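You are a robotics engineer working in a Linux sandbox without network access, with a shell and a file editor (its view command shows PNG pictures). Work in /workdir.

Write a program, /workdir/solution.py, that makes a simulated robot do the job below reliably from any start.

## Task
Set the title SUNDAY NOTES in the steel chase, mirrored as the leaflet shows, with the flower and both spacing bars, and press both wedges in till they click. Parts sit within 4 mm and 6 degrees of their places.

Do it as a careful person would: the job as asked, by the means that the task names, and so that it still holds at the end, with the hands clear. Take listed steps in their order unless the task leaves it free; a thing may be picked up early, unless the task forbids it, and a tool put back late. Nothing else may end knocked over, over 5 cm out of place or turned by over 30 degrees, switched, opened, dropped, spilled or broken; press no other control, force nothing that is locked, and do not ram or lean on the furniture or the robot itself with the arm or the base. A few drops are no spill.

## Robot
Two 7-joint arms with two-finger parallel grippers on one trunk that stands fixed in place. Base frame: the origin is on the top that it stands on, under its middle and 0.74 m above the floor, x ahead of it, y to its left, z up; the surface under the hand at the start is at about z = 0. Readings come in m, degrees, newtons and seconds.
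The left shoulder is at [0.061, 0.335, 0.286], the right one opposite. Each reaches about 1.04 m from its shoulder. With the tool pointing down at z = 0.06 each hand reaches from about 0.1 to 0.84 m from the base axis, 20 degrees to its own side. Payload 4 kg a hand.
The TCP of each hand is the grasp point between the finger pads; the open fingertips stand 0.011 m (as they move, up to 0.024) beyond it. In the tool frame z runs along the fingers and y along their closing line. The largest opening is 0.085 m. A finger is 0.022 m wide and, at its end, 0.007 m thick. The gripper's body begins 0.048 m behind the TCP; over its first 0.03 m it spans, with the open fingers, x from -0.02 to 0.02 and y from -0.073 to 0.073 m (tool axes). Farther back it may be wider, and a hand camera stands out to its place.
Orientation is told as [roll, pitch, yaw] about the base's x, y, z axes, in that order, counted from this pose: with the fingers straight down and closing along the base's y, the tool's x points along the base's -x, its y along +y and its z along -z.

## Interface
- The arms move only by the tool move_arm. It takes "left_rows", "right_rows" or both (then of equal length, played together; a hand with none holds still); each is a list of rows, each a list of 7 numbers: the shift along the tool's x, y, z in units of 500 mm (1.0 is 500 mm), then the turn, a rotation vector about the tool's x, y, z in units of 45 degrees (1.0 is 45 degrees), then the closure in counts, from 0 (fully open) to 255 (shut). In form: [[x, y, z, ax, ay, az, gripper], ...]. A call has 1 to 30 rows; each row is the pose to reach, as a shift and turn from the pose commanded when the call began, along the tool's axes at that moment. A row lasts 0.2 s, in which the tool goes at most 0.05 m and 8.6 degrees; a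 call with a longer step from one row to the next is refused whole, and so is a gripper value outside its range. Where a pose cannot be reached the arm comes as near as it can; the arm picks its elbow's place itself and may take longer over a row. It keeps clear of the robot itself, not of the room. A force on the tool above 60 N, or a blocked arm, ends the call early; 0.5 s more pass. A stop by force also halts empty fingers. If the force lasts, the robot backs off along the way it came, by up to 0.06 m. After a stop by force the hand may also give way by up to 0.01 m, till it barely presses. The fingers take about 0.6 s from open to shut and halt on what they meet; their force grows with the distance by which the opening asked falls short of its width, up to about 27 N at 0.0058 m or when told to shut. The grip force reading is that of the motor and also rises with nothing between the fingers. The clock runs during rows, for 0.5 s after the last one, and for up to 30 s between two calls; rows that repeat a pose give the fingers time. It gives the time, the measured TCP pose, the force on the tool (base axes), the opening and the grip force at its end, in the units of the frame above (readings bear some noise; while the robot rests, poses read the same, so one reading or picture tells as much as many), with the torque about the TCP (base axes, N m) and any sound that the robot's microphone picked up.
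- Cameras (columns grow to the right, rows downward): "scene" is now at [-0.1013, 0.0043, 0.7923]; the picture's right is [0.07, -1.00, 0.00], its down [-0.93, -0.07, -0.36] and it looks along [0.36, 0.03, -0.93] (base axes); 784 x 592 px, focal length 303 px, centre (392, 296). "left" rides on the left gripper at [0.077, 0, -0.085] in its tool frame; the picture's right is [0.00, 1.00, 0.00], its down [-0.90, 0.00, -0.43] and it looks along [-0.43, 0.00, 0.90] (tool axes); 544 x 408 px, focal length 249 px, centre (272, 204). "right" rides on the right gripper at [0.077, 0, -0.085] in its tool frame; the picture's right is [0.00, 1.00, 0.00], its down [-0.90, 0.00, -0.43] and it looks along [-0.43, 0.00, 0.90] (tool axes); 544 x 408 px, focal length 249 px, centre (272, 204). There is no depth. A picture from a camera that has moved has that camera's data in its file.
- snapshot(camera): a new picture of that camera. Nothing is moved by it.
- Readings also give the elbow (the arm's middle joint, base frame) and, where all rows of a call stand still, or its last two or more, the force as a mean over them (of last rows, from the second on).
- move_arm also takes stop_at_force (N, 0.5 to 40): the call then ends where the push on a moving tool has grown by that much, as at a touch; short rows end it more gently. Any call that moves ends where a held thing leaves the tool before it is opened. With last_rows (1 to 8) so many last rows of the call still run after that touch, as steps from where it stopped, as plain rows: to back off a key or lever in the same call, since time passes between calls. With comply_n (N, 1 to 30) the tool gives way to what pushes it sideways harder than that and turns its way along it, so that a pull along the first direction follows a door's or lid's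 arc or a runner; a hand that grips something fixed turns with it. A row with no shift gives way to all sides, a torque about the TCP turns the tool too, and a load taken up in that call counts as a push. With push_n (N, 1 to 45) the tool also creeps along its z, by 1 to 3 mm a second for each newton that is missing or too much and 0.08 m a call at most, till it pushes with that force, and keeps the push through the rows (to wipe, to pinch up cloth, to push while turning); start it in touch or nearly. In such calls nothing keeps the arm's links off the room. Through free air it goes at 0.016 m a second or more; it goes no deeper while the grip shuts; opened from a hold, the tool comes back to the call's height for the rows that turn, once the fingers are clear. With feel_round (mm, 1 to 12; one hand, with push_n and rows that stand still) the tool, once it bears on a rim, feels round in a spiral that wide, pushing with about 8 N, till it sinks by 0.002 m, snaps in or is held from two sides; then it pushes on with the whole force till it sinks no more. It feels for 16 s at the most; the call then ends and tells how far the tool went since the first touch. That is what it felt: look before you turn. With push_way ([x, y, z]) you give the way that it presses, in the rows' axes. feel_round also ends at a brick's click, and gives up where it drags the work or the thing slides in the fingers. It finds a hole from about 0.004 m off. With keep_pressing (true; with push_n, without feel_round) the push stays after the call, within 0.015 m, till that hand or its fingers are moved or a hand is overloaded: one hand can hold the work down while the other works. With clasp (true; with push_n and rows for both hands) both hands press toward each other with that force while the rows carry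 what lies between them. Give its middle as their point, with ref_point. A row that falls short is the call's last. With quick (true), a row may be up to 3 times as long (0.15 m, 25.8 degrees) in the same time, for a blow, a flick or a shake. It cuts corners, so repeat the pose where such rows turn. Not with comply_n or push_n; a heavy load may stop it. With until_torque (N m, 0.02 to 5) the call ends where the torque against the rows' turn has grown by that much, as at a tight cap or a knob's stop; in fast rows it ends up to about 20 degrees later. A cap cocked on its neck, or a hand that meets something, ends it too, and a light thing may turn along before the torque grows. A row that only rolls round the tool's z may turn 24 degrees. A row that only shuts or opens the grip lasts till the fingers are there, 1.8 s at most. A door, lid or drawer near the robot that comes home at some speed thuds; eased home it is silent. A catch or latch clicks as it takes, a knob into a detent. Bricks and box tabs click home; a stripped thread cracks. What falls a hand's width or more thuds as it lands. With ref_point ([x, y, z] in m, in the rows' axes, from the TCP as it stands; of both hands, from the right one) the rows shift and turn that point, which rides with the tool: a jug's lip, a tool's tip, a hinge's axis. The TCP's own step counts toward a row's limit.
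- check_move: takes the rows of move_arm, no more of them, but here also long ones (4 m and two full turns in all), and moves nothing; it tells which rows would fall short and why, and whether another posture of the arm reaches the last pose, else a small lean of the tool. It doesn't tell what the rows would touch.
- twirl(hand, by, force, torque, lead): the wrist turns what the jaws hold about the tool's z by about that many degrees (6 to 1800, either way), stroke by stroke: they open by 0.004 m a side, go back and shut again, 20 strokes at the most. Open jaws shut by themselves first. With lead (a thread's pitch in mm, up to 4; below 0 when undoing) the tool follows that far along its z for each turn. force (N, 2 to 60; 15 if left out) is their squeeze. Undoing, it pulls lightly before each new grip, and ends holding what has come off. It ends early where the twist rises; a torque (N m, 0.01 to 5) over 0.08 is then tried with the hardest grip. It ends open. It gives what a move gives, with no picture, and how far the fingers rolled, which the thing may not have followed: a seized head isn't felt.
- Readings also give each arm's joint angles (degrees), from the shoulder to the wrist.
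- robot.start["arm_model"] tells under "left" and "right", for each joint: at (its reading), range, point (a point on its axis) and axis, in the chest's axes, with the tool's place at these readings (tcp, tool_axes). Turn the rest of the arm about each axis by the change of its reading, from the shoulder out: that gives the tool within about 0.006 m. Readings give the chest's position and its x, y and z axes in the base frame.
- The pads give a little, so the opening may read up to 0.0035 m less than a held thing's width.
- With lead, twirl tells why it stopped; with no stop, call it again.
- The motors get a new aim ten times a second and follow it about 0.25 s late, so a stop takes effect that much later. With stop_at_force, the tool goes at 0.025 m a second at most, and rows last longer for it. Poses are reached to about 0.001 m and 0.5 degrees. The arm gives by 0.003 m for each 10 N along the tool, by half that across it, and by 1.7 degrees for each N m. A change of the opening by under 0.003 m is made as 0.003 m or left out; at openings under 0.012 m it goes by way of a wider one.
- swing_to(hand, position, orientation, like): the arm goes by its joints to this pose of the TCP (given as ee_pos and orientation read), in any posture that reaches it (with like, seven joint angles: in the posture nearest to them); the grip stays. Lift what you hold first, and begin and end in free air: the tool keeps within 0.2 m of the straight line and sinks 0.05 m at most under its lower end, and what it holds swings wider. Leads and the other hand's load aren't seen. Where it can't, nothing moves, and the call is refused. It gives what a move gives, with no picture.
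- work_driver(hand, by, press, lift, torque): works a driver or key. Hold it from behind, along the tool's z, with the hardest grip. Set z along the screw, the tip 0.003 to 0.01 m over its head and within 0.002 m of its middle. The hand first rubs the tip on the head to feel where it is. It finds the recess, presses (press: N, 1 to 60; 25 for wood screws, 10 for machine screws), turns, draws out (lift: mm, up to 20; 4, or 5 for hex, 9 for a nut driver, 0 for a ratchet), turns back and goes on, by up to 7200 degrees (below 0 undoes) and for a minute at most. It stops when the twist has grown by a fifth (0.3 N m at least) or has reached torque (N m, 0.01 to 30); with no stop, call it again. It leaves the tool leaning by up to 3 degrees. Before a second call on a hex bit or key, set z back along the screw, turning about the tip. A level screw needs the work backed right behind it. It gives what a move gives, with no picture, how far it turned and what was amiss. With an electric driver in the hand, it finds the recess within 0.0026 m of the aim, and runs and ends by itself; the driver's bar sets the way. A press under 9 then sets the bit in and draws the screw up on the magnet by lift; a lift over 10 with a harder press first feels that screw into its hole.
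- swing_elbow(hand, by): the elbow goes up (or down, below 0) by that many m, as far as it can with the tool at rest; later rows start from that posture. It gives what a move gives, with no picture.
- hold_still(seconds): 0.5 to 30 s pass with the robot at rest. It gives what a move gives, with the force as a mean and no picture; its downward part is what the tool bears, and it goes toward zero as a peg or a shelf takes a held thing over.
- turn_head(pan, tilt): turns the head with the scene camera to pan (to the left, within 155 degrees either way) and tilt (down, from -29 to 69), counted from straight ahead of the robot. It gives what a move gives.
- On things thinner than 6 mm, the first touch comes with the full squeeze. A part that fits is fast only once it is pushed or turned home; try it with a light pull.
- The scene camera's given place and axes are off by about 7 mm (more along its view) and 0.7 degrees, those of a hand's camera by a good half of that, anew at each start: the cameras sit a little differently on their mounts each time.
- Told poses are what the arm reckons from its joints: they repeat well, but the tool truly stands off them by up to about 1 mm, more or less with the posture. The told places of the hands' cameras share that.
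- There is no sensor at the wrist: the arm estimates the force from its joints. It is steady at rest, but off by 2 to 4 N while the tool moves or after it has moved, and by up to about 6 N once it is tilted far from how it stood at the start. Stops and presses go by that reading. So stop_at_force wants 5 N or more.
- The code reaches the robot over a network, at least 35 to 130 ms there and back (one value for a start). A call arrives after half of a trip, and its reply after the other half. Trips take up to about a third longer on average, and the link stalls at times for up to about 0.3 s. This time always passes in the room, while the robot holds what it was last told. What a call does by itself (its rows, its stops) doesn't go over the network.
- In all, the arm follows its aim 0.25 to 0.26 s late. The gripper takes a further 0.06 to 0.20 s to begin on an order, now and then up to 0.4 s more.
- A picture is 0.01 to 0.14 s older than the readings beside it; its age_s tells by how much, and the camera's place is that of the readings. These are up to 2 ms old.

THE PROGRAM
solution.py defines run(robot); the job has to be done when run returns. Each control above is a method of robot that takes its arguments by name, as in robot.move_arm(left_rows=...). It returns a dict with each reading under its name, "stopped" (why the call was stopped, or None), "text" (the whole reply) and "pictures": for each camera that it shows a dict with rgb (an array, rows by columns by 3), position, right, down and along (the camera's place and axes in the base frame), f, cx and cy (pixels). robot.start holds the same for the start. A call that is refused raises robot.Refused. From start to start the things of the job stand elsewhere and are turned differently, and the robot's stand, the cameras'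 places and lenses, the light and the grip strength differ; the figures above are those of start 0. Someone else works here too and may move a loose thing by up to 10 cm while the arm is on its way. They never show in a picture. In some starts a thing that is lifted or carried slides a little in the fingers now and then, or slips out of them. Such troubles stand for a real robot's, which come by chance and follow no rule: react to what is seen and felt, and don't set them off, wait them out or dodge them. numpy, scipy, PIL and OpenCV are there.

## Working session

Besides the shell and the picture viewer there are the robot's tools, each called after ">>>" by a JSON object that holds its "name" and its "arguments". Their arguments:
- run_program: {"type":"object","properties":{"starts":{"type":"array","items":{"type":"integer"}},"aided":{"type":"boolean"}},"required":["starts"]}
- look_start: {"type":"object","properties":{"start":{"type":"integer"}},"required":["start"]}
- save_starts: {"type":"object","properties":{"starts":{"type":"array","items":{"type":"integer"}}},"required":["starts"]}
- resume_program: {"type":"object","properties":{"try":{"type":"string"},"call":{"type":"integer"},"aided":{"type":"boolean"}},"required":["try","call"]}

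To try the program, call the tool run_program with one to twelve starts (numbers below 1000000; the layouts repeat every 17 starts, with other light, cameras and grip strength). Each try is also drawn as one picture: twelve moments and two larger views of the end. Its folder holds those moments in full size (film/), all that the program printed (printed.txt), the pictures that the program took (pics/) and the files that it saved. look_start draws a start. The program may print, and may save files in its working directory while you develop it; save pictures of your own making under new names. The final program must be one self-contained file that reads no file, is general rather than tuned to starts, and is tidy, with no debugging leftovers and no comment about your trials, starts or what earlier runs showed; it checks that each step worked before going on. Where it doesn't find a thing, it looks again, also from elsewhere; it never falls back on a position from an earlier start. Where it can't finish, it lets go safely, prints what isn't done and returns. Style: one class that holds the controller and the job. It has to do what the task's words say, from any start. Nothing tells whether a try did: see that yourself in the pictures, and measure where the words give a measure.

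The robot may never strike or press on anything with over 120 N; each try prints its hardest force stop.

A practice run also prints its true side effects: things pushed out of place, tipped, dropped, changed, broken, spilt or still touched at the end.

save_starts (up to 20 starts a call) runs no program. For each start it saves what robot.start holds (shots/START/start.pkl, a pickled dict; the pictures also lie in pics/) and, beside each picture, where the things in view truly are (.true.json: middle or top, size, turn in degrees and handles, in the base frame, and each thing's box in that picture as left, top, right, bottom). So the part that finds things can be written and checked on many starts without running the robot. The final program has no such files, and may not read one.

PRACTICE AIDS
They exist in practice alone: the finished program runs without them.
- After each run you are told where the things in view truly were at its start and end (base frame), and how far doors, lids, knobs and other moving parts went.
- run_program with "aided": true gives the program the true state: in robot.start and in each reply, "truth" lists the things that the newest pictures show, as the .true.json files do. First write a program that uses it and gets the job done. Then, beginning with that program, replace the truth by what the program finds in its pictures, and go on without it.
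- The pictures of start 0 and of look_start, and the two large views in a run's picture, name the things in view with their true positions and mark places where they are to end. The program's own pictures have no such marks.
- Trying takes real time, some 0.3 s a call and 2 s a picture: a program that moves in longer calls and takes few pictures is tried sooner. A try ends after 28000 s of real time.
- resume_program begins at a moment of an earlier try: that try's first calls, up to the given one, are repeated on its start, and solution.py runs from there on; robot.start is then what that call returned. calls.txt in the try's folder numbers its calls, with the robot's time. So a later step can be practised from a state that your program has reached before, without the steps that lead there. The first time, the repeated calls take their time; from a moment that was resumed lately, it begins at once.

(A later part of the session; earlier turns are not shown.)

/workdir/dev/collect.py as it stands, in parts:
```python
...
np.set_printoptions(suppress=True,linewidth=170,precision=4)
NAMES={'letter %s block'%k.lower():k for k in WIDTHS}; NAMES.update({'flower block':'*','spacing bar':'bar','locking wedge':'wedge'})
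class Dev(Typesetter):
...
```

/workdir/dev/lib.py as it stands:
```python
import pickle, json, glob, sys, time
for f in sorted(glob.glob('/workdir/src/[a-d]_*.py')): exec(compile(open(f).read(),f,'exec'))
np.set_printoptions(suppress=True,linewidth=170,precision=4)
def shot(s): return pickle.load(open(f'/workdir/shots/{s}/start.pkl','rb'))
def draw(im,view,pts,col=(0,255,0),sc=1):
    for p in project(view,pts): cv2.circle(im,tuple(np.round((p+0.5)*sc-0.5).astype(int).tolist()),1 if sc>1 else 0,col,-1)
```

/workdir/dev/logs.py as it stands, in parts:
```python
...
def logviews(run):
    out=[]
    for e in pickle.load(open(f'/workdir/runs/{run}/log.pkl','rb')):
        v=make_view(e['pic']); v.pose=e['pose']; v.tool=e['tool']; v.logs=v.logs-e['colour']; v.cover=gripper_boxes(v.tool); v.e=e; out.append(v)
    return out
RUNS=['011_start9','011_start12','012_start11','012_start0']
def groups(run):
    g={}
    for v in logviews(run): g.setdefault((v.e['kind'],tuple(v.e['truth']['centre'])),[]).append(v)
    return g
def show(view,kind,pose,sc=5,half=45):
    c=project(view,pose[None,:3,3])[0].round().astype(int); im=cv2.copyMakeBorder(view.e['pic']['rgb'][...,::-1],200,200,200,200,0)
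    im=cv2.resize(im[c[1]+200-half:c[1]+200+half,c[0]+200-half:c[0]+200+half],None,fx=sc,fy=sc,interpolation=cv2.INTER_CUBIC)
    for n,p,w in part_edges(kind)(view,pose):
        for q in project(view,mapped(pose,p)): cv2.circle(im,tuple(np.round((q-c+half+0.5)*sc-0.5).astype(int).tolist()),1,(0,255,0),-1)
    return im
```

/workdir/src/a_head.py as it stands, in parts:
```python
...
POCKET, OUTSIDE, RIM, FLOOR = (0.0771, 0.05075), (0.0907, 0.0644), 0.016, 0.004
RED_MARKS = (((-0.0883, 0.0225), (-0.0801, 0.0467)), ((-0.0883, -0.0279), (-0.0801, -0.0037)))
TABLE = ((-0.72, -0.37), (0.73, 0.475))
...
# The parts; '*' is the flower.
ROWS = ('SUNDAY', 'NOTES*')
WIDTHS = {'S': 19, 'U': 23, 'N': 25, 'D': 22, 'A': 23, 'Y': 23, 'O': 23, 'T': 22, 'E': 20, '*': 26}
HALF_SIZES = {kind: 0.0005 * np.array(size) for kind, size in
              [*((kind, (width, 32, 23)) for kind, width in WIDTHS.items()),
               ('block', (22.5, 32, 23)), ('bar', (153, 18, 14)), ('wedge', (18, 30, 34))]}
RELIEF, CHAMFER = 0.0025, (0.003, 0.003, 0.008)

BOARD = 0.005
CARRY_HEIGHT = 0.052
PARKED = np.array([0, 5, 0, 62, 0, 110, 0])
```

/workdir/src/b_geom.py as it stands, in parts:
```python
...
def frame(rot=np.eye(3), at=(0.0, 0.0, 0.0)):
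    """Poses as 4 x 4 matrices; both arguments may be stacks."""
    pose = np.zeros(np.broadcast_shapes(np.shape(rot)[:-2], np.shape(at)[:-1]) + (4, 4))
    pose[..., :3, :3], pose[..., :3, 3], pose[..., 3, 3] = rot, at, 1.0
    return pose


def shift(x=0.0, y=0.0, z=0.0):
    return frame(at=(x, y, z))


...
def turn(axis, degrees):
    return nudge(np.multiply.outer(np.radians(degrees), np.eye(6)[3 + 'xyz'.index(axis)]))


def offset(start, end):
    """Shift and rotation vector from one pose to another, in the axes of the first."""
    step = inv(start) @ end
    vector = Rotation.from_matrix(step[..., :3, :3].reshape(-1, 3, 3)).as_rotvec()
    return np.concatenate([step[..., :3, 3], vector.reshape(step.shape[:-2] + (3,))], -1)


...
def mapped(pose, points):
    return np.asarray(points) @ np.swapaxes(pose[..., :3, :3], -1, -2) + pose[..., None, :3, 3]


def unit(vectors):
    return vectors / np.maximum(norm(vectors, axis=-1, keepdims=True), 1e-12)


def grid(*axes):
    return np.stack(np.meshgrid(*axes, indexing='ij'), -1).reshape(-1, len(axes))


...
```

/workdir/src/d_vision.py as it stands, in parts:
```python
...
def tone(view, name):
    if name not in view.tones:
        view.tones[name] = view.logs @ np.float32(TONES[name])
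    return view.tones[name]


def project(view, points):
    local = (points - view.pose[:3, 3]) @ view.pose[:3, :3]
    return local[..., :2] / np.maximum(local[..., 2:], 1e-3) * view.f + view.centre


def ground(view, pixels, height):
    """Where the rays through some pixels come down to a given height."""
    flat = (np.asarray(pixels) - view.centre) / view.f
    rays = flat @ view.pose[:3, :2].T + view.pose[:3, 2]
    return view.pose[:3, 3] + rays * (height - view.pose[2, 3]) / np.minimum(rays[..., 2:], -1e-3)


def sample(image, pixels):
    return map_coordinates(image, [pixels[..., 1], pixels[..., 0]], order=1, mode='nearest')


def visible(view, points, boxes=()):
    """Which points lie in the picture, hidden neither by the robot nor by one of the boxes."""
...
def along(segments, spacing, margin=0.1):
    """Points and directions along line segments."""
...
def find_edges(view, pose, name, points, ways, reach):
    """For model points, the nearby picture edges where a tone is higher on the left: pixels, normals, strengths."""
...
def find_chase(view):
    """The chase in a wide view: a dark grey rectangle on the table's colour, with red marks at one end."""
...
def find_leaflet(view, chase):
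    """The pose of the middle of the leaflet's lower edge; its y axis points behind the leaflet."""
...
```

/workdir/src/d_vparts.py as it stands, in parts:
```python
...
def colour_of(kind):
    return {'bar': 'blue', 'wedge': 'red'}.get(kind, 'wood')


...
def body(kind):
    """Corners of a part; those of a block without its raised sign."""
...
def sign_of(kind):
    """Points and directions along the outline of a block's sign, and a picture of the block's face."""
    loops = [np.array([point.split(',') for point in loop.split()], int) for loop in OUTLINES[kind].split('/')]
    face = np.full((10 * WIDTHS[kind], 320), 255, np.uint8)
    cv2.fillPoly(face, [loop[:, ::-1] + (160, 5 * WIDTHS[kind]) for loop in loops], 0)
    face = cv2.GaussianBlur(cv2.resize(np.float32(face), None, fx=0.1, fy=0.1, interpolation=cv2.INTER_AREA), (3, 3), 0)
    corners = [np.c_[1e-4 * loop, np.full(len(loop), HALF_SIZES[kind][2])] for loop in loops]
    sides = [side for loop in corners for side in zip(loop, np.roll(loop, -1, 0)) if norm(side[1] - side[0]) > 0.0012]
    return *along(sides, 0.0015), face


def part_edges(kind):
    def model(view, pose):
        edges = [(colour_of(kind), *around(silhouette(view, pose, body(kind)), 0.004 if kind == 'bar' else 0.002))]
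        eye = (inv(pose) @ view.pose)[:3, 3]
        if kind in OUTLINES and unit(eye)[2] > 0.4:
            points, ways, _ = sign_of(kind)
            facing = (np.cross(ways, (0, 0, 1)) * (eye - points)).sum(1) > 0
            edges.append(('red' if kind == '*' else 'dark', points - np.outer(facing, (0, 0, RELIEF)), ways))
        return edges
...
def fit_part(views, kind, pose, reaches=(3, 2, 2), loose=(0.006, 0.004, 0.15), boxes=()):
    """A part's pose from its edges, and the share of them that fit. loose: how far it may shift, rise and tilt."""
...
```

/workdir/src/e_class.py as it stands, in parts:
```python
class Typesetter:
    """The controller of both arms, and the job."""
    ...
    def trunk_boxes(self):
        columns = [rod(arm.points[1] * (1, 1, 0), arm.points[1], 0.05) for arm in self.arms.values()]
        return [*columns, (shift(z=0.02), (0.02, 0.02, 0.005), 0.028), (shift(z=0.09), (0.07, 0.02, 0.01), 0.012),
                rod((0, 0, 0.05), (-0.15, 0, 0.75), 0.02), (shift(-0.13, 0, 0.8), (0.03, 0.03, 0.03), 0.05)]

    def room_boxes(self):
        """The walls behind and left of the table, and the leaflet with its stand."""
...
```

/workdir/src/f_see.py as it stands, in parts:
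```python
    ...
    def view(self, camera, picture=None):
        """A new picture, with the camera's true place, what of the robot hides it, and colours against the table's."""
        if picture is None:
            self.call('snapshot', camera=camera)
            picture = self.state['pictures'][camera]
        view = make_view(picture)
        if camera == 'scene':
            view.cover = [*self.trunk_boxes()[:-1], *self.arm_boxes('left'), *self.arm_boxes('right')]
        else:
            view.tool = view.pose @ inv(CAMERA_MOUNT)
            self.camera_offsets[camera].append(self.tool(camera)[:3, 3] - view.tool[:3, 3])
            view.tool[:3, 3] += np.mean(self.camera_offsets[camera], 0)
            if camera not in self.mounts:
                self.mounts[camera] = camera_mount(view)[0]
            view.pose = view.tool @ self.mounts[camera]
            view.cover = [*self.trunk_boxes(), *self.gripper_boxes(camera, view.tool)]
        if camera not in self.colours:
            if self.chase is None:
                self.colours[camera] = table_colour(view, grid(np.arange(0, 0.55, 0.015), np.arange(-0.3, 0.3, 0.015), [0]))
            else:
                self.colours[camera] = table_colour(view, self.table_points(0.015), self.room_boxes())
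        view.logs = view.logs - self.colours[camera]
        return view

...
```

View /workdir/dev/m2.png

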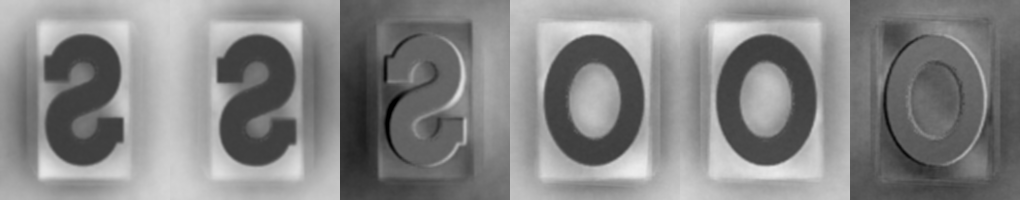

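```bash
cd /workdir && sed -i 's/RELIEF, CHAMFER = 0.0025,/RELIEF, CHAMFER = 0.0022,/' src/a_head.py && sed -i "s/0.004 if kind == 'bar' else 0.002))\]/0.004 if kind == 'bar' else 0.002))]/" src/d_vparts.py && cat > dev/t9.py <<'E'
exec(open('/workdir/dev/logs.py').read())
ims=[]; data=[]
for run in RUNS:
  for (kind,c),vs in groups(run).items():
    t=vs[0].e['truth']
    if kind!='wedge': continue
    res=[]
    for yaw in (0,90,180,270):
        T=shift(*c)@turn('z',t['yaw']+yaw)@turn('y',90)
        res.append(fit_part(vs,kind,T,(8,5,3,2,2)))
    P,s=max(res,key=lambda r:r[1]); print(run,len(vs),t['tilt'],[round(r[1],2) for r in res],((P[:3,3]-c)*1e3).round(1),'each view',[[round(fit_part([v],kind,P@turn('y',a))[1],2) for a in (0,180)] for v in vs])
    data.append((vs,P)); 
    if len(vs)>4: ims+=[show(v,kind,P,3,50) for v in vs[:5]]
cv2.imwrite('/workdir/dev/m1.png',np.vstack([np.hstack(ims[i:i+5]) for i in range(0,10,5)]))
for CHAMFER in [(a,b,c) for a,b in ((0.002,0.002),(0.003,0.003),(0.004,0.004),(0.004,0.002),(0.002,0.004)) for c in (0.006,0.008,0.010,0.012)]:
    body.cache_clear(); r=[]
    for vs,P in data:
        for v in vs:
            Q,s=fit_part([v],'wedge',P,loose=(0.005,0.002,0.01)); n,p,w=part_edges('wedge')(v,Q)[0]; seen=visible(v,mapped(Q,p)); p,w=p[seen],w[seen]
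            px,nr,st=find_edges(v,Q,n,p,w,3); r+=list(np.minimum(2,np.abs(((px-project(v,mapped(Q,p)))*nr).sum(1))))
    print(CHAMFER,'%.3f'%np.mean(r),end='; ')
E
python dev/t9.py 2>&1 | sed 's/np.float64//g'
```

```text
011_start9 3 90 [(0.61), (0.49), (0.93), (0.38)] [0.1 0.6 0.1] each view [[(0.99), (0.67)], [(0.86), (0.58)], [(1.0), (0.76)]]
011_start9 5 90 [(0.55), (0.27), (0.6), (0.24)] [ 0.6 -1.1  0.6] each view [[(0.99), (0.58)], [(0.9), (0.6)], [(0.97), (0.68)], [(0.96), (0.69)], [(1.0), (0.74)]]
011_start12 5 90 [(0.49), (0.29), (0.62), (0.28)] [ 0.4  0.9 -0.2] each view [[(0.81), (0.65)], [(0.92), (0.7)], [(0.92), (0.75)], [(0.99), (0.76)], [(1.0), (0.84)]]
011_start12 4 90 [(0.52), (0.35), (0.74), (0.45)] [-0.2  0.7  0.4] each view [[(0.96), (0.65)], [(0.94), (0.69)], [(0.99), (0.72)], [(0.99), (0.78)]]
012_start11 5 90 [(0.6), (0.51), (0.89), (0.52)] [ 0.2 -0.5  0.4] each view [[(0.99), (0.7)], [(1.0), (0.79)], [(1.0), (0.83)], [(1.0), (0.79)], [(0.75), (0.73)]]
012_start11 3 90 [(0.65), (0.51), (0.83), (0.51)] [ 0.2 -0.4  0.4] each view [[(0.99), (0.77)], [(1.0), (0.84)], [(0.85), (0.67)]]
012_start0 4 90 [(0.68), (0.42), (0.83), (0.39)] [ 0.6 -0.3 -0.3] each view [[(0.91), (0.74)], [(0.95), (0.71)], [(1.0), (0.81)], [(0.78), (0.75)]]
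012_start0 5 90 [(0.6), (0.5), (0.79), (0.45)] [ 1. -0.  0.] each view [[(1.0), (0.67)], [(1.0), (0.78)], [(1.0), (0.78)], [(0.97), (0.77)], [(0.73), (0.72)]]
(0.002, 0.002, 0.006) 0.476; (0.002, 0.002, 0.008) 0.435; (0.002, 0.002, 0.01) 0.424; (0.002, 0.002, 0.012) 0.450; (0.003, 0.003, 0.006) 0.450; (0.003, 0.003, 0.008) 0.418; (0.003, 0.003, 0.01) 0.448; (0.003, 0.003, 0.012) 0.500; (0.004, 0.004, 0.006) 0.509; (0.004, 0.004, 0.008) 0.533; (0.004, 0.004, 0.01) 0.606; (0.004, 0.004, 0.012) 0.669; (0.004, 0.002, 0.006) 0.515; (0.004, 0.002, 0.008) 0.468; (0.004, 0.002, 0.01) 0.462; (0.004, 0.002, 0.012) 0.489; (0.002, 0.004, 0.006) 0.463; (0.002, 0.004, 0.008) 0.474; (0.002, 0.004, 0.01) 0.529; (0.002, 0.004, 0.012) 0.594; 
```

View /workdir/dev/m1.png

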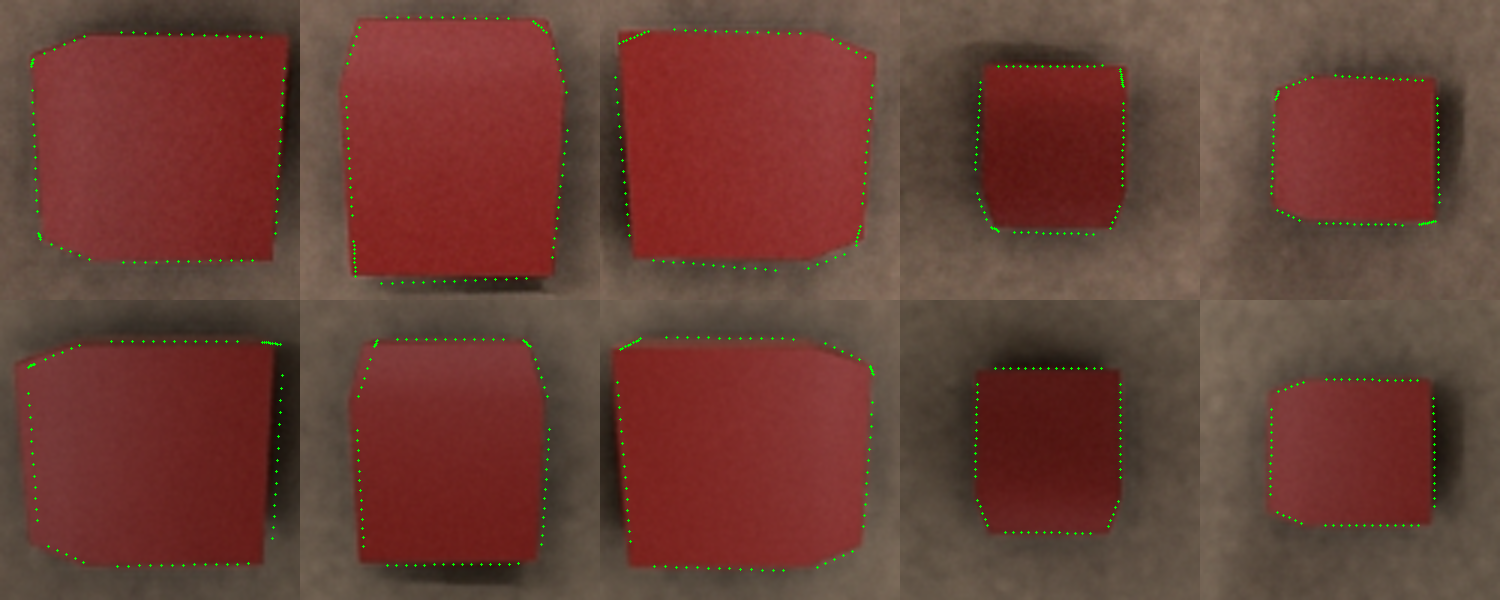

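```bash
cd /workdir && cat >> src/d_vparts.py <<'E'


def resting(kind, rot, place):
    """The pose of a part that lies on the table or on a board, turned as given."""
    return frame(rot[..., :3, :3], (place[0], place[1], BOARD / 2 + np.abs(rot[2, :3]) @ HALF_SIZES[kind]))


def read_sign(view, place):
    """The likeliest kinds and poses of a block that stands upright near a place."""
    patch = 0.001 * grid(np.arange(-27, 28), np.arange(-30, 31), [0])
    poses = shift(place[0], place[1], 0.024) @ turn('z', np.arange(0, 360, 10))
    images = np.float32(sample(tone(view, 'light'), project(view, mapped(poses, patch)))).reshape(-1, 55, 61)
    guesses = []
    for kind in OUTLINES:
        face = sign_of(kind)[2]
        scores = np.array([cv2.matchTemplate(image, face, cv2.TM_CCOEFF_NORMED) for image in images])
        for _ in range(2):
            yaw, *corner = np.unravel_index(scores.argmax(), scores.shape)
            middle = 0.001 * (corner + (np.array(face.shape) - (55, 61)) / 2)
            guesses.append((scores.max(), kind, poses[yaw] @ shift(*middle, -0.0105)))
            scores[np.arange(yaw - 3, yaw + 4) % len(poses)] = 0
    guesses.sort(key=lambda guess: -guess[0])
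    return [guess for guess in guesses[:4] if guess[0] > max(0.45, guesses[0][0] - 0.12)]


def shadow(view, chart, kind, pose):
    """The polygon that a part covers on the chart of the table, in its cells."""
    places = ground(view, project(view, mapped(pose, body(kind))), CHART_HEIGHT)
    return cv2.convexHull(np.float32(mapped(inv(chart), places)[:, 1::-1] / CHART_CELL))[:, 0]


def match_outline(view, chart, votes, kind, place):
    """The likeliest poses of a part whose colour shows near a place; votes is 1 for that colour and -1 for others."""
    reach = 65 if kind == 'bar' else 26
    middle = mapped(inv(chart), [place])[0, 1::-1] / CHART_CELL
    window = cv2.getRectSubPix(votes, (2 * reach + 1, 2 * reach + 1), tuple(middle))
    guesses = []
    for side in RESTING_SIDES[kind]:
        for yaw in range(0, 180, 4 if kind == 'bar' else 10):
            pose = resting(kind, turn('z', yaw) @ turn(*side), place)
            corners = shadow(view, chart, kind, pose)
            low = np.floor(corners.min(0))
            stamp = np.zeros(np.minimum(corners.max(0) - low + 2, 2 * reach).astype(int)[::-1], np.float32)
            cv2.fillConvexPoly(stamp, np.int32(np.round(16 * (corners - low))), 1, shift=4)
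            _, score, _, corner = cv2.minMaxLoc(cv2.matchTemplate(window, stamp, cv2.TM_CCORR))
            slide = (corner + middle - reach - low)[::-1] * CHART_CELL
            guesses.append((score, side, yaw, shift(*chart[:3, :2] @ slide) @ pose))
    guesses.sort(key=lambda guess: -guess[0])
    chosen = []
    for score, side, yaw, pose in guesses:
        if score > 0.85 * guesses[0][0] and all(side != other_side or abs((yaw - other_yaw + 90) % 180 - 90) > 45
                                                for other_side, other_yaw, _ in chosen):
            chosen.append((side, yaw, pose))
    return [pose for *_, pose in chosen]


def sign_darkness(views, pose):
    """How dark the pictures are where a block's sign would be."""
    points = mapped(pose, 0.001 * grid(np.arange(-6, 7, 2), np.arange(-10, 11, 2), [10.7]))
    wood = [(pose @ shift(z=-0.002), HALF_SIZES['block'] - (0, 0, 0.002), 0)]
    levels = [sample(tone(view, 'dark'), project(view, points[visible(view, points, wood)])) for view in views]
    return max(np.percentile(level, 60) if len(level) > 15 else 0.3 for level in levels)


def identify(view, chart, votes, kind, place, boxes):
    """The part that shows near a place: its kind and pose, and how well these fit the picture."""
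    scale = view.f / norm(view.pose[:3, 3] - place)
    reaches = (max(3, round(0.003 * scale)), 3, 2, 2)

    def fitted(name, pose, bonus=0.0):
        pose, share = fit_part([view], name, pose, reaches, (0.006, 0.002, 0.1), boxes)
        return Record(kind=name, pose=pose, share=share, merit=share + bonus, scale=scale, sure=share > 0.6)

    if scale < LEAST_SCALE:
        pose = match_outline(view, chart, votes, kind, place)[0]
        return Record(kind=kind, pose=pose, share=0, scale=scale, sure=False)
    if kind == 'block':
        fits = [fitted(name, pose, 2 * score) for score, name, pose in read_sign(view, place)]
        best = max(fits, key=lambda fit: fit.merit, default=None)
        if best and best.merit > 2.1:
            return best
    poses = match_outline(view, chart, votes, kind, place)
    if kind == 'wedge':
        poses += [pose @ turn('x', 180) for pose in poses if abs(pose[2, 2]) < 0.5]
    best = max((fitted(kind, pose) for pose in poses), key=lambda fit: fit.merit)
    best.sure &= kind != 'block'
    return best


def find_parts(view, chase, boxes, known=()):
    """All parts that show on the table, except in or behind some boxes; known parts are left out too."""
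    chart = chase @ shift(*TABLE[0], CHART_HEIGHT)
    places = mapped(chart, grid(*[np.arange(0, high - low, CHART_CELL) for low, high in zip(*TABLE)], [0]))
    places = places.reshape(int(np.ceil((TABLE[1][0] - TABLE[0][0]) / CHART_CELL)), -1, 3)
    marks = [(chase @ shift(*np.mean(mark, 0), RIM), (*np.ptp(mark, axis=0) / 2, 0), 0.004) for mark in RED_MARKS]
    coarse = places[1::3, 1::3]
    seen = visible(view, coarse, [*boxes, *marks]) & (unit(view.pose[:3, 3] - coarse)[..., 2] > 0.4)
    seen = cv2.erode(cv2.resize(np.uint8(seen), places.shape[1::-1], interpolation=cv2.INTER_NEAREST), None) > 0
    pixels = np.float32(project(view, places))
    wood, red, blue = (cv2.remap(tone(view, name), pixels, None, cv2.INTER_LINEAR) for name in ('wood', 'red', 'blue'))
    thick = cv2.getStructuringElement(cv2.MORPH_ELLIPSE, (8, 8))
    wooden = cv2.morphologyEx(np.uint8(seen & (wood > 0.22) & (red < 0.5) & (wood > 1.4 * red)), cv2.MORPH_CLOSE, thick)
    masks = {'block': cv2.morphologyEx(wooden, cv2.MORPH_OPEN, np.ones((5, 5))),
             'wedge': np.uint8(seen & (red > 0.55)), 'bar': np.uint8(seen & (blue > 0.65))}
    parts = []

    def strike(part):
        corners = np.int32(np.round(shadow(view, chart, part.kind, part.pose)))
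        for mask in masks.values():
            cv2.fillConvexPoly(mask, corners, 0)
            cv2.polylines(mask, [corners], True, 0, 3)

    for part in known:
        strike(part)
    for kind, mask in masks.items():
        for _ in range(20):
            _, labels, stats, middles = cv2.connectedComponentsWithStats(mask)
            areas = stats[1:, cv2.CC_STAT_AREA] * CHART_CELL ** 2
            if not (areas > LEAST_AREA[kind]).any():
                break
            cells = np.argwhere(labels == 1 + areas.argmax())
            cell = cells[norm(cells - middles[1 + areas.argmax(), ::-1], axis=1).argmin()]
            votes = np.float32(seen * (2.0 * mask - 1))
            parts.append(identify(view, chart, votes, kind, places[tuple(cell)], boxes))
            strike(parts[-1])
            cv2.circle(mask, cell[::-1].tolist(), 4, 0, -1)
    return parts
E
cat >> src/a_head.py <<'E'
E
python - <<'E'
s=open('/workdir/src/a_head.py').read()
s=s.replace("BOARD = 0.005\n","""RESTING_SIDES = {'block': (('y', 90), ('x', 90), ('x', 180)), 'bar': (('x', 0), ('x', 90)),
                 'wedge': (('y', 90), ('x', 90), ('x', 0), ('x', 180))}

# Parts are sought on a chart of the table; they are told apart from so many pixels a metre on.
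CHART_CELL, CHART_HEIGHT, LEAST_SCALE = 0.002, 0.018, 700
LEAST_AREA = {'block': 2.5e-4, 'wedge': 3e-4, 'bar': 5e-4}

BOARD = 0.005
""")
open('/workdir/src/a_head.py','w').write(s)
E
cat > dev/t10.py <<'E'
# detector on logged hand views
exec(open('/workdir/dev/logs.py').read()); exec(open('/workdir/src/e_class.py').read()+open('/workdir/src/f_see.py').read())
NAMES={'letter %s block'%k.lower():k for k in WIDTHS}; NAMES.update({'flower block':'*','spacing bar':'bar','locking wedge':'wedge'})
from collections import Counter
C=Counter(); ims=[]
for run in RUNS:
    s=int(run.split('start')[1]); st=shot(s); d=Typesetter(Record(start=st)); v=d.view('scene',st['pictures']['scene']); d.chase=find_chase(v); d.leaflet=find_leaflet(v,d.chase)[0]
    vs=logviews(run); truth={tuple(v.e['truth']['centre']):v.e['truth'] for v in vs}
    for t in json.load(open(f'/workdir/shots/{s}/pics/000_scene.true.json'))['things']: truth.setdefault(tuple(t['centre']),t)
    truth=[t for t in truth.values() if t['name'] in NAMES]
    for i,v in list(enumerate(vs))[::int(sys.argv[1])]:
        v.cover+=d.trunk_boxes()
        t0=time.time(); ps=find_parts(v,d.chase,d.room_boxes()); C['time']+=time.time()-t0; C['views']+=1
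        for p in ps:
            t=min(truth,key=lambda t:norm(p.pose[:2,3]-t['centre'][:2])); dist=norm(p.pose[:2,3]-t['centre'][:2]); k=NAMES[t['name']]
            yaw=np.degrees(np.arctan2(p.pose[1,0],p.pose[0,0])); sym=180 if k in ('S','O','*','bar') else 360
            if k=='wedge': yaw=np.degrees(np.arctan2(-p.pose[1,2],-p.pose[0,2]))*0+np.degrees(np.arctan2(p.pose[1,2],p.pose[0,2]))+180
            e=abs((yaw-t['yaw']+sym/2)%sym-sym/2)
            if not p.sure: r='vague' if dist<0.04 and colour_of(k)==colour_of(p.kind) else 'ghost'
            else: r='ok' if dist<0.008 and k==p.kind and e<6 else 'WRONG'
            C[r]+=1
            if r in('WRONG','ghost') or (r=='vague' and p.scale>1100):
                C[r+' near']+=p.scale>1100
                if len(ims)<48 and visible(Record(**{**vars(v),'cover':[]}),p.pose[None,:3,3])[0]:
                    im=show(v,p.kind,p.pose,2,40); cv2.putText(im,'%s %s/%s %.2f'%(r[:2],p.kind,k,p.share),(2,12),0,0.4,(0,255,255)); cv2.putText(im,'d%.0f e%.0f s%d'%(dist*1e3,e,p.scale),(2,155),0,0.4,(0,255,255)); ims.append(im)
print(C)
ims+=[ims[0]*0]*(-len(ims)%8); cv2.imwrite('/workdir/dev/m1.png',np.vstack([np.hstack(ims[i:i+8]) for i in range(0,len(ims),8)]))
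E
python dev/t10.py 3
```

```text
Traceback (most recent call last):
  File "/workdir/dev/t10.py", line 13, in <module>
    t0=time.time(); ps=find_parts(v,d.chase,d.room_boxes()); C['time']+=time.time()-t0; C['views']+=1
                       ~~~~~~~~~~^^^^^^^^^^^^^^^^^^^^^^^^^^
  File "/workdir/src/d_vparts.py", line 177, in find_parts
    parts.append(identify(view, chart, votes, kind, places[tuple(cell)], boxes))
                 ~~~~~~~~^^^^^^^^^^^^^^^^^^^^^^^^^^^^^^^^^^^^^^^^^^^^^^^^^^^^^^
  File "/workdir/src/d_vparts.py", line 138, in identify
    best = max((fitted(kind, pose) for pose in poses), key=lambda fit: fit.merit)
ValueError: max() iterable argument is empty
```

View /workdir/dev/m1.png

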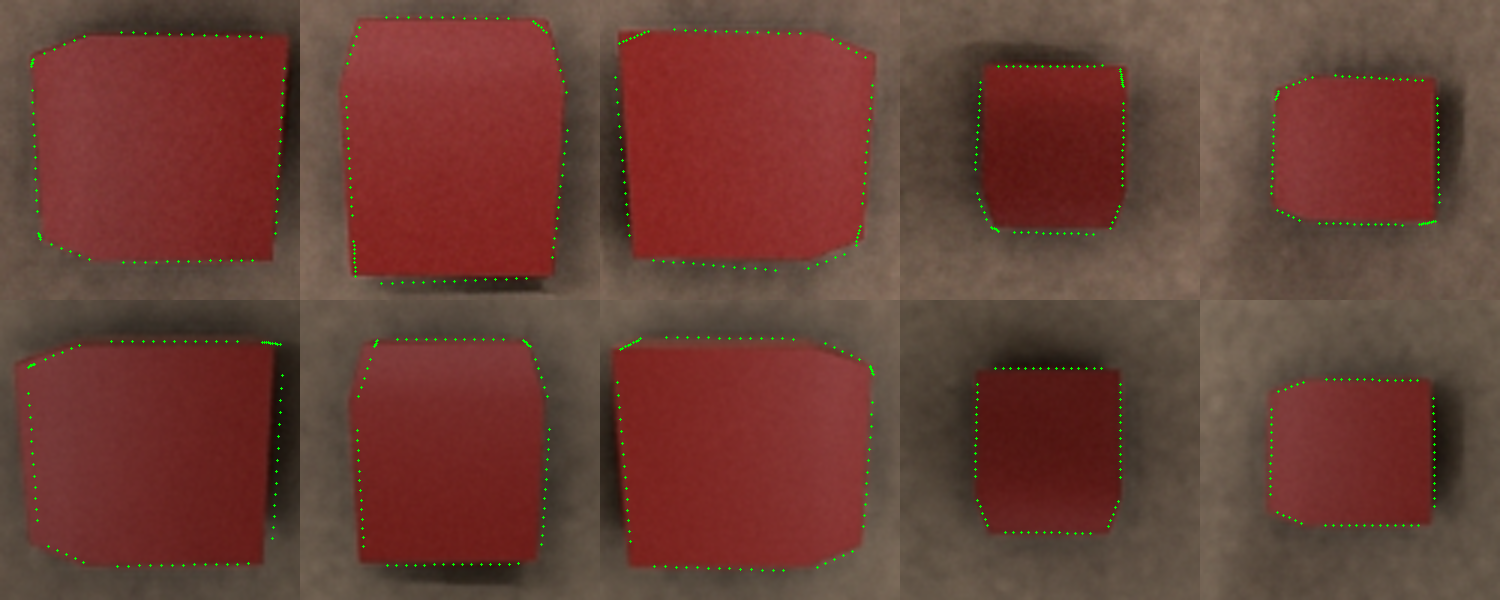

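```bash
cd /workdir && python - <<'E'
s=open('src/d_vparts.py').read()
s=s.replace("""        if score > 0.85 * guesses[0][0] and all(side != other_side or abs((yaw - other_yaw + 90) % 180 - 90) > 45
                                                for other_side, other_yaw, _ in chosen):
""","""        new = all(side != taken[0] or abs((yaw - taken[1] + 90) % 180 - 90) > 45 for taken in chosen)
        if new and guesses[0][0] - score <= 0.15 * abs(guesses[0][0]):
""")
open('src/d_vparts.py','w').write(s)
E
python dev/t10.py 3
```

```text
Counter({'ok': 180, 'views': 89, 'vague': 34, 'vague near': np.int64(31), 'time': 20.10693120956421, 'WRONG': 12, 'WRONG near': np.int64(11), 'ghost': 6, 'ghost near': np.int64(5)})
```

View /workdir/dev/m1.png

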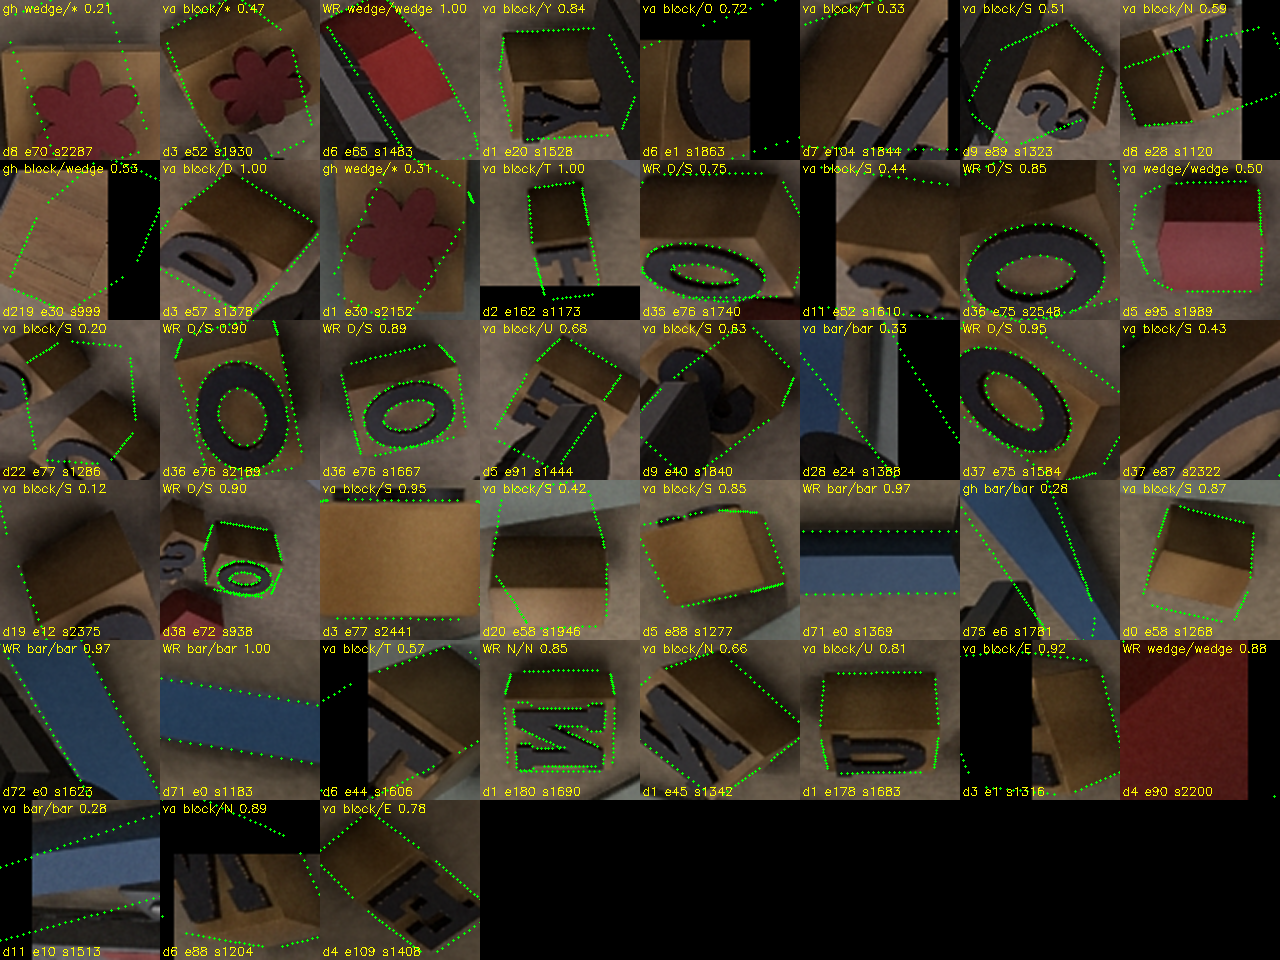

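```bash
cd /workdir && python - <<'E'
s=open('src/d_vparts.py').read()
s=s.replace('''    """Points and directions along the outline of a block's sign, and a picture of the block's face."""''','''    """A block's sign: points and directions along its outline, and the block's face at 10 and 1 pixels a millimetre."""''')
s=s.replace('''    face = cv2.GaussianBlur(cv2.resize(np.float32(face), None, fx=0.1, fy=0.1, interpolation=cv2.INTER_AREA), (3, 3), 0)
''','''    small = cv2.resize(np.float32(face), None, fx=0.1, fy=0.1, interpolation=cv2.INTER_AREA)
''')
s=s.replace("    return *along(sides, 0.0015), face\n","    points, ways = along(sides, 0.0015)\n    return Record(points=points, ways=ways, face=face, small=cv2.GaussianBlur(small, (3, 3), 0))\n")
s=s.replace("points, ways, _ = sign_of(kind)","points, ways = sign_of(kind).points, sign_of(kind).ways")
s=s.replace("face = sign_of(kind)[2]","face = sign_of(kind).small")
s=s.replace("    return [guess for guess in guesses[:4] if guess[0] > max(0.45, guesses[0][0] - 0.12)]\n",'''    return [(kind, pose) for score, kind, pose in guesses[:4] if score > max(0.4, guesses[0][0] - 0.12)]


def sign_match(view, kind, pose):
    """The correlation between a picture and the look of a block's face."""
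    half = HALF_SIZES[kind]
    points = grid(*[np.arange(0.0004 - size, size - 0.0003, 0.0004) for size in half[:2]], [half[2] - RELIEF])
    points = points[visible(view, mapped(pose, points))]
    if len(points) < 1000:
        return 0.0
    rays = (inv(pose) @ view.pose)[:3, 3] - points
    places = points + half + np.multiply.outer(np.linspace(0, RELIEF, 4), rays / np.maximum(rays[:, 2:], 1e-3))
    expected = sample(sign_of(kind).face, 1e4 * places[..., 1::-1]).min(0)
    return np.nan_to_num(np.corrcoef(expected, sample(tone(view, 'light'), project(view, mapped(pose, points))))[0, 1])


def in_sight(view, kind, pose, boxes=()):
    """The share of a part that a view would show, and none if it looks at it too flatly."""
    points = mapped(pose, grid(np.linspace(-1, 1, 5), (-1, 0, 1), (-1, 1)) * HALF_SIZES[kind])
    return visible(view, points, boxes).mean() * (unit(view.pose[:3, 3] - pose[:3, 3])[2] > 0.55)
''')
a=s.index("def identify("); b=s.index("def find_parts(")
s=s[:a]+'''def identify(view, chart, votes, kind, place, boxes):
    """The part that shows near a place: its kind and pose, whether these are sure, and how good the view was."""
    sight = view.pose[:3, 3] - place
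    scale = view.f / norm(sight)

    def fitted(name, pose):
        pose, share = fit_part([view], name, pose, (max(3, round(0.003 * scale)), 3, 2, 2), (0.006, 0.002, 0.1), boxes)
        match = sign_match(view, name, pose) if name in OUTLINES else share
        sure = share > 0.6 and match > 0.7 and in_sight(view, name, pose, boxes) > 0.85
        return Record(kind=name, pose=pose, sure=sure, match=match, quality=scale * unit(sight)[2] ** 2, view=view)

    if scale < LEAST_SCALE:
        return Record(kind=kind, pose=match_outline(view, chart, votes, kind, place)[0], sure=False, quality=0)
    if kind == 'block':
        best = max((fitted(*guess) for guess in read_sign(view, place)), key=lambda fit: fit.match, default=None)
        if best and best.match > 0.7:
            return best
    poses = match_outline(view, chart, votes, kind, place)
    if kind == 'wedge':
        poses += [pose @ turn('x', 180) for pose in poses if abs(pose[2, 2]) < 0.5]
    best = max((fitted(kind, pose) for pose in poses), key=lambda fit: fit.match)
    best.sure &= kind != 'block'
    return best


def blobs(mask):
    """The connected pieces of a mask, largest first, each as the indices of its cells."""
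    _, labels, stats, _ = cv2.connectedComponentsWithStats(mask)
    cells = np.argwhere(labels)
    order = 1 + np.argsort(-stats[1:, cv2.CC_STAT_AREA])
    return [cells[labels[tuple(cells.T)] == label] for label in order[:40]]


def colour_masks(view, places, seen):
    """Which cells of the chart show a block, a wedge or a bar."""
    pixels = np.float32(project(view, places))
    wood, red, blue = (cv2.remap(tone(view, name), pixels, None, cv2.INTER_LINEAR) for name in ('wood', 'red', 'blue'))
    wooden, reddish = np.uint8(seen & (wood > 0.22) & (red < 0.55) & (wood > 1.4 * red)), np.uint8(seen & (red > 0.55))
    for cells in blobs(reddish):
        if len(cells) * CHART_CELL ** 2 < FLOWER_AREA:
            wooden[tuple(cells.T)], reddish[tuple(cells.T)] = 1, 0
    wooden = cv2.morphologyEx(wooden, cv2.MORPH_CLOSE, cv2.getStructuringElement(cv2.MORPH_ELLIPSE, (9, 9)))
    wooden = cv2.morphologyEx(wooden, cv2.MORPH_OPEN, np.ones((5, 5)))
    for cells in blobs(wooden):
        if cells.min() < 10 or (wooden.shape - cells).min() < 10:
            wooden[tuple(cells.T)] = 0
    return {'wedge': reddish, 'block': wooden, 'bar': np.uint8(seen & (blue > 0.65))}


'''+s[b:]
a=s.index("    pixels = np.float32(project(view, places))",s.index("def find_parts(")); b=s.index("    def strike")
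s=s[:a]+"    masks, parts = colour_masks(view, places, seen), []\n\n"+s[b:]
a=s.index("            _, labels, stats, middles"); b=s.index("            votes = ")
s=s[:a]+'''            cells = next(iter(blobs(mask)), [])
            if len(cells) * CHART_CELL ** 2 < LEAST_AREA[kind]:
                break
            cell = cells[norm(cells - cells.mean(0), axis=1).argmin()]
'''+s[b:]
open('src/d_vparts.py','w').write(s)
s=open('src/a_head.py').read()
s=s.replace("LEAST_AREA = {'block': 2.5e-4, 'wedge': 3e-4, 'bar': 5e-4}","LEAST_AREA, FLOWER_AREA = {'block': 2.5e-4, 'wedge': 4e-4, 'bar': 5e-4}, 5.2e-4")
open('src/a_head.py','w').write(s)
s=open('dev/t10.py').read()
s=s.replace("p.share","getattr(p,'match',0)").replace("p.scale>1100","p.quality>1000 and in_sight(v,p.kind,p.pose)>0.85").replace("p.scale","p.quality")
s=s.replace("            if not p.sure","            if dist>0.03 and p.sure and p.kind in('O','bar'): continue\n            if p.sure: M.setdefault(p.kind,[]).append(p.match)\n            if not p.sure").replace("C=Counter();","C=Counter(); M={};")
s+="print({k:(len(m),round(min(m),2),round(float(np.median(m)),2)) for k,m in M.items()})\n"
open('dev/t10.py','w').write(s)
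E
python dev/t10.py 1 | sed 's/np.float64//g;s/np.int64//g'
cat > dev/t11.py <<'E'
# detector on scene shots
exec(open('/workdir/dev/logs.py').read()); exec(open('/workdir/src/e_class.py').read()+open('/workdir/src/f_see.py').read())
NAMES={'letter %s block'%k.lower():k for k in WIDTHS}; NAMES.update({'flower block':'*','spacing bar':'bar','locking wedge':'wedge'})
E=[]
for s in range(int(sys.argv[1]),int(sys.argv[2])):
    st=shot(s); d=Typesetter(Record(start=st)); v=d.view('scene',st['pictures']['scene']); d.chase=find_chase(v); d.leaflet=find_leaflet(v,d.chase)[0]
    truth=[t for t in json.load(open(f'/workdir/shots/{s}/pics/000_scene.true.json'))['things'] if t['name'] in NAMES]
    ps=find_parts(v,d.chase,d.room_boxes()); out=[]
    for t in truth:
        k=NAMES[t['name']]; c=[norm(p.pose[:2,3]-t['centre'][:2]) for p in ps if colour_of(p.kind)==colour_of(k)]
        if min(c+[1])>0.025:
            if visible(v,np.array([t['centre']]),d.room_boxes())[0]: out.append('miss %s %s %.0f'%(k,t['centre'][:2],min(c+[1])*1e3))
        else: E.append(min(c))
    for p in ps:
        if min(norm(p.pose[:2,3]-t['centre'][:2]) for t in truth if colour_of(NAMES[t['name']])==colour_of(p.kind))>0.025: out.append('ghost %s %s'%(p.kind,(inv(d.chase)@p.pose)[:2,3].round(2)))
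    if out or len(truth)<16: print(s,len(truth),len(ps),'; '.join(out))
print(np.percentile(E,[50,90,99]))
E
python dev/t11.py 0 57
```

```text
Counter({'ok': 384, 'vague': 296, 'views': 263, 'time': 67.33390355110168, 'ghost': 28, 'vague near': (20), 'WRONG': 3, 'ghost near': (0), 'WRONG near': (0)})
{'S': (48, (0.7), 0.83), '*': (21, (0.71), 0.87), 'Y': (25, (0.78), 0.89), 'T': (43, (0.72), 0.88), 'bar': (9, (0.83), 0.98), 'N': (41, (0.71), 0.87), 'wedge': (63, (0.73), 0.98), 'D': (16, (0.74), 0.88), 'E': (23, (0.71), 0.84), 'O': (23, (0.73), 0.89), 'U': (50, (0.73), 0.88), 'A': (25, (0.77), 0.88)}
0 16 16 miss wedge [0.517, 0.294] 26; ghost wedge [-0.24  0.21]
2 15 11 
3 15 15 miss S [0.494, 0.189] 26; ghost block [-0.24  0.2 ]
4 16 13 miss S [0.04, 0.109] 183
5 16 15 miss bar [0.907, -0.127] 33; miss E [0.893, 0.021] 27; ghost block [-0.28  0.02]; ghost bar [-0.28  0.18]
6 15 14 
7 16 12 miss N [0.038, 0.13] 220; miss S [0.776, 0.046] 29; ghost block [-0.29 -0.  ]
11 15 15 
13 15 14 
15 16 15 miss O [0.217, -0.35] 37; miss T [0.288, -0.163] 96; ghost block [ 0.32 -0.12]
16 15 13 
19 14 11 
20 15 15 
21 16 16 miss S [0.04, 0.109] 100; miss S [0.87, -0.111] 34; ghost block [-0.36  0.19]; ghost block [-0.37  0.19]
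22 16 16 miss E [0.893, 0.021] 30; ghost block [-0.3   0.03]
23 14 14 
24 16 12 miss N [0.038, 0.13] 214
27 16 16 miss wedge [0.519, 0.277] 26; ghost wedge [-0.28  0.22]
28 15 15 
29 16 16 miss N [0.182, -0.341] 33; ghost block [ 0.41 -0.16]
30 15 13 
31 16 14 miss A [0.617, -0.137] 67
32 16 15 miss T [0.288, -0.163] 95
33 15 14 
36 15 11 
37 15 15 
38 16 12 miss S [0.04, 0.109] 181
40 14 14 
41 16 14 miss N [0.038, 0.13] 211
44 16 16 ghost block [-0.28  0.22]
45 15 12 miss D [0.306, 0.424] 98
47 14 13 miss S [0.497, 0.116] 35; miss D [0.454, 0.279] 30; miss A [0.408, 0.21] 28; miss Y [0.11, 0.04] 62; miss bar [0.434, 0.414] 31; miss T [0.527, -0.125] 29; miss S [0.512, 0.416] 34; miss * [0.399, -0.296] 26; miss wedge [0.485, 0.193] 31; miss wedge [0.481, 0.0] 35; ghost wedge [-0.04  0.17]; ghost wedge [0.15 0.16]; ghost block [0.43 0.09]; ghost block [0.27 0.22]; ghost block [-0.06  0.1 ]; ghost block [-0.13  0.14]; ghost block [-0.26  0.2 ]; ghost block [0.03 0.18]; ghost bar [-0.26  0.12]
49 16 15 miss T [0.288, -0.163] 97
50 15 15 
53 15 12 
54 15 15 miss O [0.464, -0.445] 33; ghost block [0.38 0.15]
55 16 12 miss S [0.04, 0.109] 178; miss E [0.745, 0.094] 31; miss wedge [0.616, 0.166] 29; ghost wedge [-0.1  -0.12]; ghost block [-0.23 -0.05]
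[0.0109 0.0182 0.0242]
```

```bash
cd /workdir && sed -i "s/if r in('WRONG','ghost') or/if r in('WRONG',) or/" dev/t10.py && python dev/t10.py 1 >/dev/null
```

```text
(no output)
```

View /workdir/dev/m1.png

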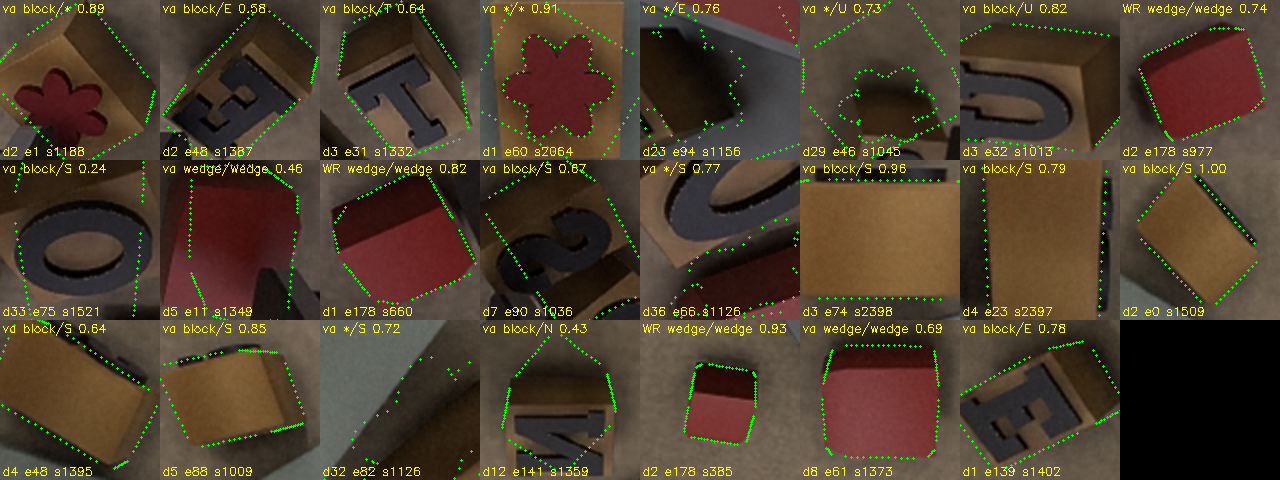

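```bash
cd /workdir && python - <<'E'
s=open('src/d_vparts.py').read()
s=s.replace("np.arange(-27, 28), np.arange(-30, 31)","np.arange(-32, 33), np.arange(-35, 36)").replace("55, 61","65, 71")
s=s.replace("""for image in images])
        for _ in range(2):""","""for image in images])
        scores = scores[:18] if kind in REVERSIBLE else scores
        for _ in range(3):""").replace("% len(poses)] = 0","% len(scores)] = 0").replace("guesses[:4] if","guesses[:5] if")
s=s.replace("""        sure = share > 0.6 and match > 0.7 and in_sight(view, name, pose, boxes) > 0.85
        return Record(kind=name, pose=pose, sure=sure, match=match, quality=scale * unit(sight)[2] ** 2, view=view)
""","""        return Record(kind=name, pose=pose, match=match + share / 4 if share > 0.55 and match > 0.7 else share / 4,
                      sure=share > 0.55 and match > 0.7 and in_sight(view, name, pose, boxes) > 0.85,
                      quality=scale * unit(sight)[2] ** 2, view=view)
""")
open('src/d_vparts.py','w').write(s)
s=open('src/a_head.py').read()
s=s.replace("ROWS = ('SUNDAY', 'NOTES*')","ROWS = ('SUNDAY', 'NOTES*')\nREVERSIBLE = ('S', 'O', '*', 'bar', 'wedge')")
open('src/a_head.py','w').write(s)
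E
python dev/t10.py 1 | sed 's/np.float64//g;s/np.int64//g' | head -1
python - <<'E'
exec(open('/workdir/dev/logs.py').read())
for run in RUNS[:2]:
    L=pickle.load(open(f'/workdir/runs/{run}/log.pkl','rb'))
    d=np.array([np.r_[(e['read']-e['aim'])[:3,3]*1e3,np.degrees(e['aim'][:3,:3]@offset(e['aim'],e['read'])[3:])] for e in L])
    print(d.mean(0),d.std(0)); print(d[10:18].round(2))
print(shot(0).keys())
E
grep -m3 -i "sound\|heard" runs/*/calls.txt | head -3; sed -n 5,8p runs/012_start0/calls.txt | cut -c1-300
```

```text
Counter({'ok': 388, 'vague': 293, 'views': 263, 'time': 83.14794659614563, 'ghost': 27, 'vague near': (17), 'WRONG': 3, 'WRONG near': (0)})
[ 0.0428  0.0372 -0.055   0.0391 -0.009  -0.0264] [0.3043 0.3665 0.2984 0.1188 0.1452 0.125 ]
[[ 0.48  0.88  0.    0.24  0.08 -0.08]
 [ 0.08 -0.48  0.18 -0.16 -0.07 -0.12]
 [-0.4  -0.49 -0.48 -0.09 -0.22  0.16]
 [-0.24  0.37  0.26  0.28  0.15 -0.04]
 [-0.05  0.24 -0.16  0.18 -0.29  0.24]
 [ 0.32  0.19 -0.24  0.08 -0.02  0.  ]
 [-0.26  0.13  0.26  0.22 -0.3  -0.08]
 [-0.37  0.3   0.1   0.06 -0.09  0.04]]
[-0.0315 -0.0671 -0.0414  0.0072  0.0185  0.0087] [0.3681 0.3982 0.2997 0.1119 0.1185 0.1347]
[[-0.37  0.14 -0.4  -0.11 -0.12  0.  ]
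 [-0.06  0.11 -0.64  0.17  0.06  0.08]
 [-0.41  0.06 -0.22  0.01  0.11  0.04]
 [-0.01  0.09 -0.64 -0.06  0.05 -0.08]
 [-0.41 -0.01 -0.32 -0.06  0.05  0.16]
 [ 0.01 -0.33  0.08 -0.06  0.05  0.24]
 [ 0.34  0.43  0.42  0.06 -0.04 -0.04]
 [ 0.37  0.34 -0.62 -0.13  0.1   0.24]]
dict_keys(['stopped', 'text', 'time_s', 'left_ee_pos', 'left_orientation', 'left_force', 'left_torque', 'left_grip_width', 'left_gripper_force', 'left_joint angles', 'left_elbow', 'right_ee_pos', 'right_orientation', 'right_force', 'right_torque', 'right_grip_width', 'right_gripper_force', 'right_joint angles', 'right_elbow', 'chest position', 'chest axes', 'head pan, tilt', 'pictures', 'arm_model'])
5 9.5 s check_move
6 14.8 s move_arm
7 16.7 s move_arm
8 16.7 s snapshot
```

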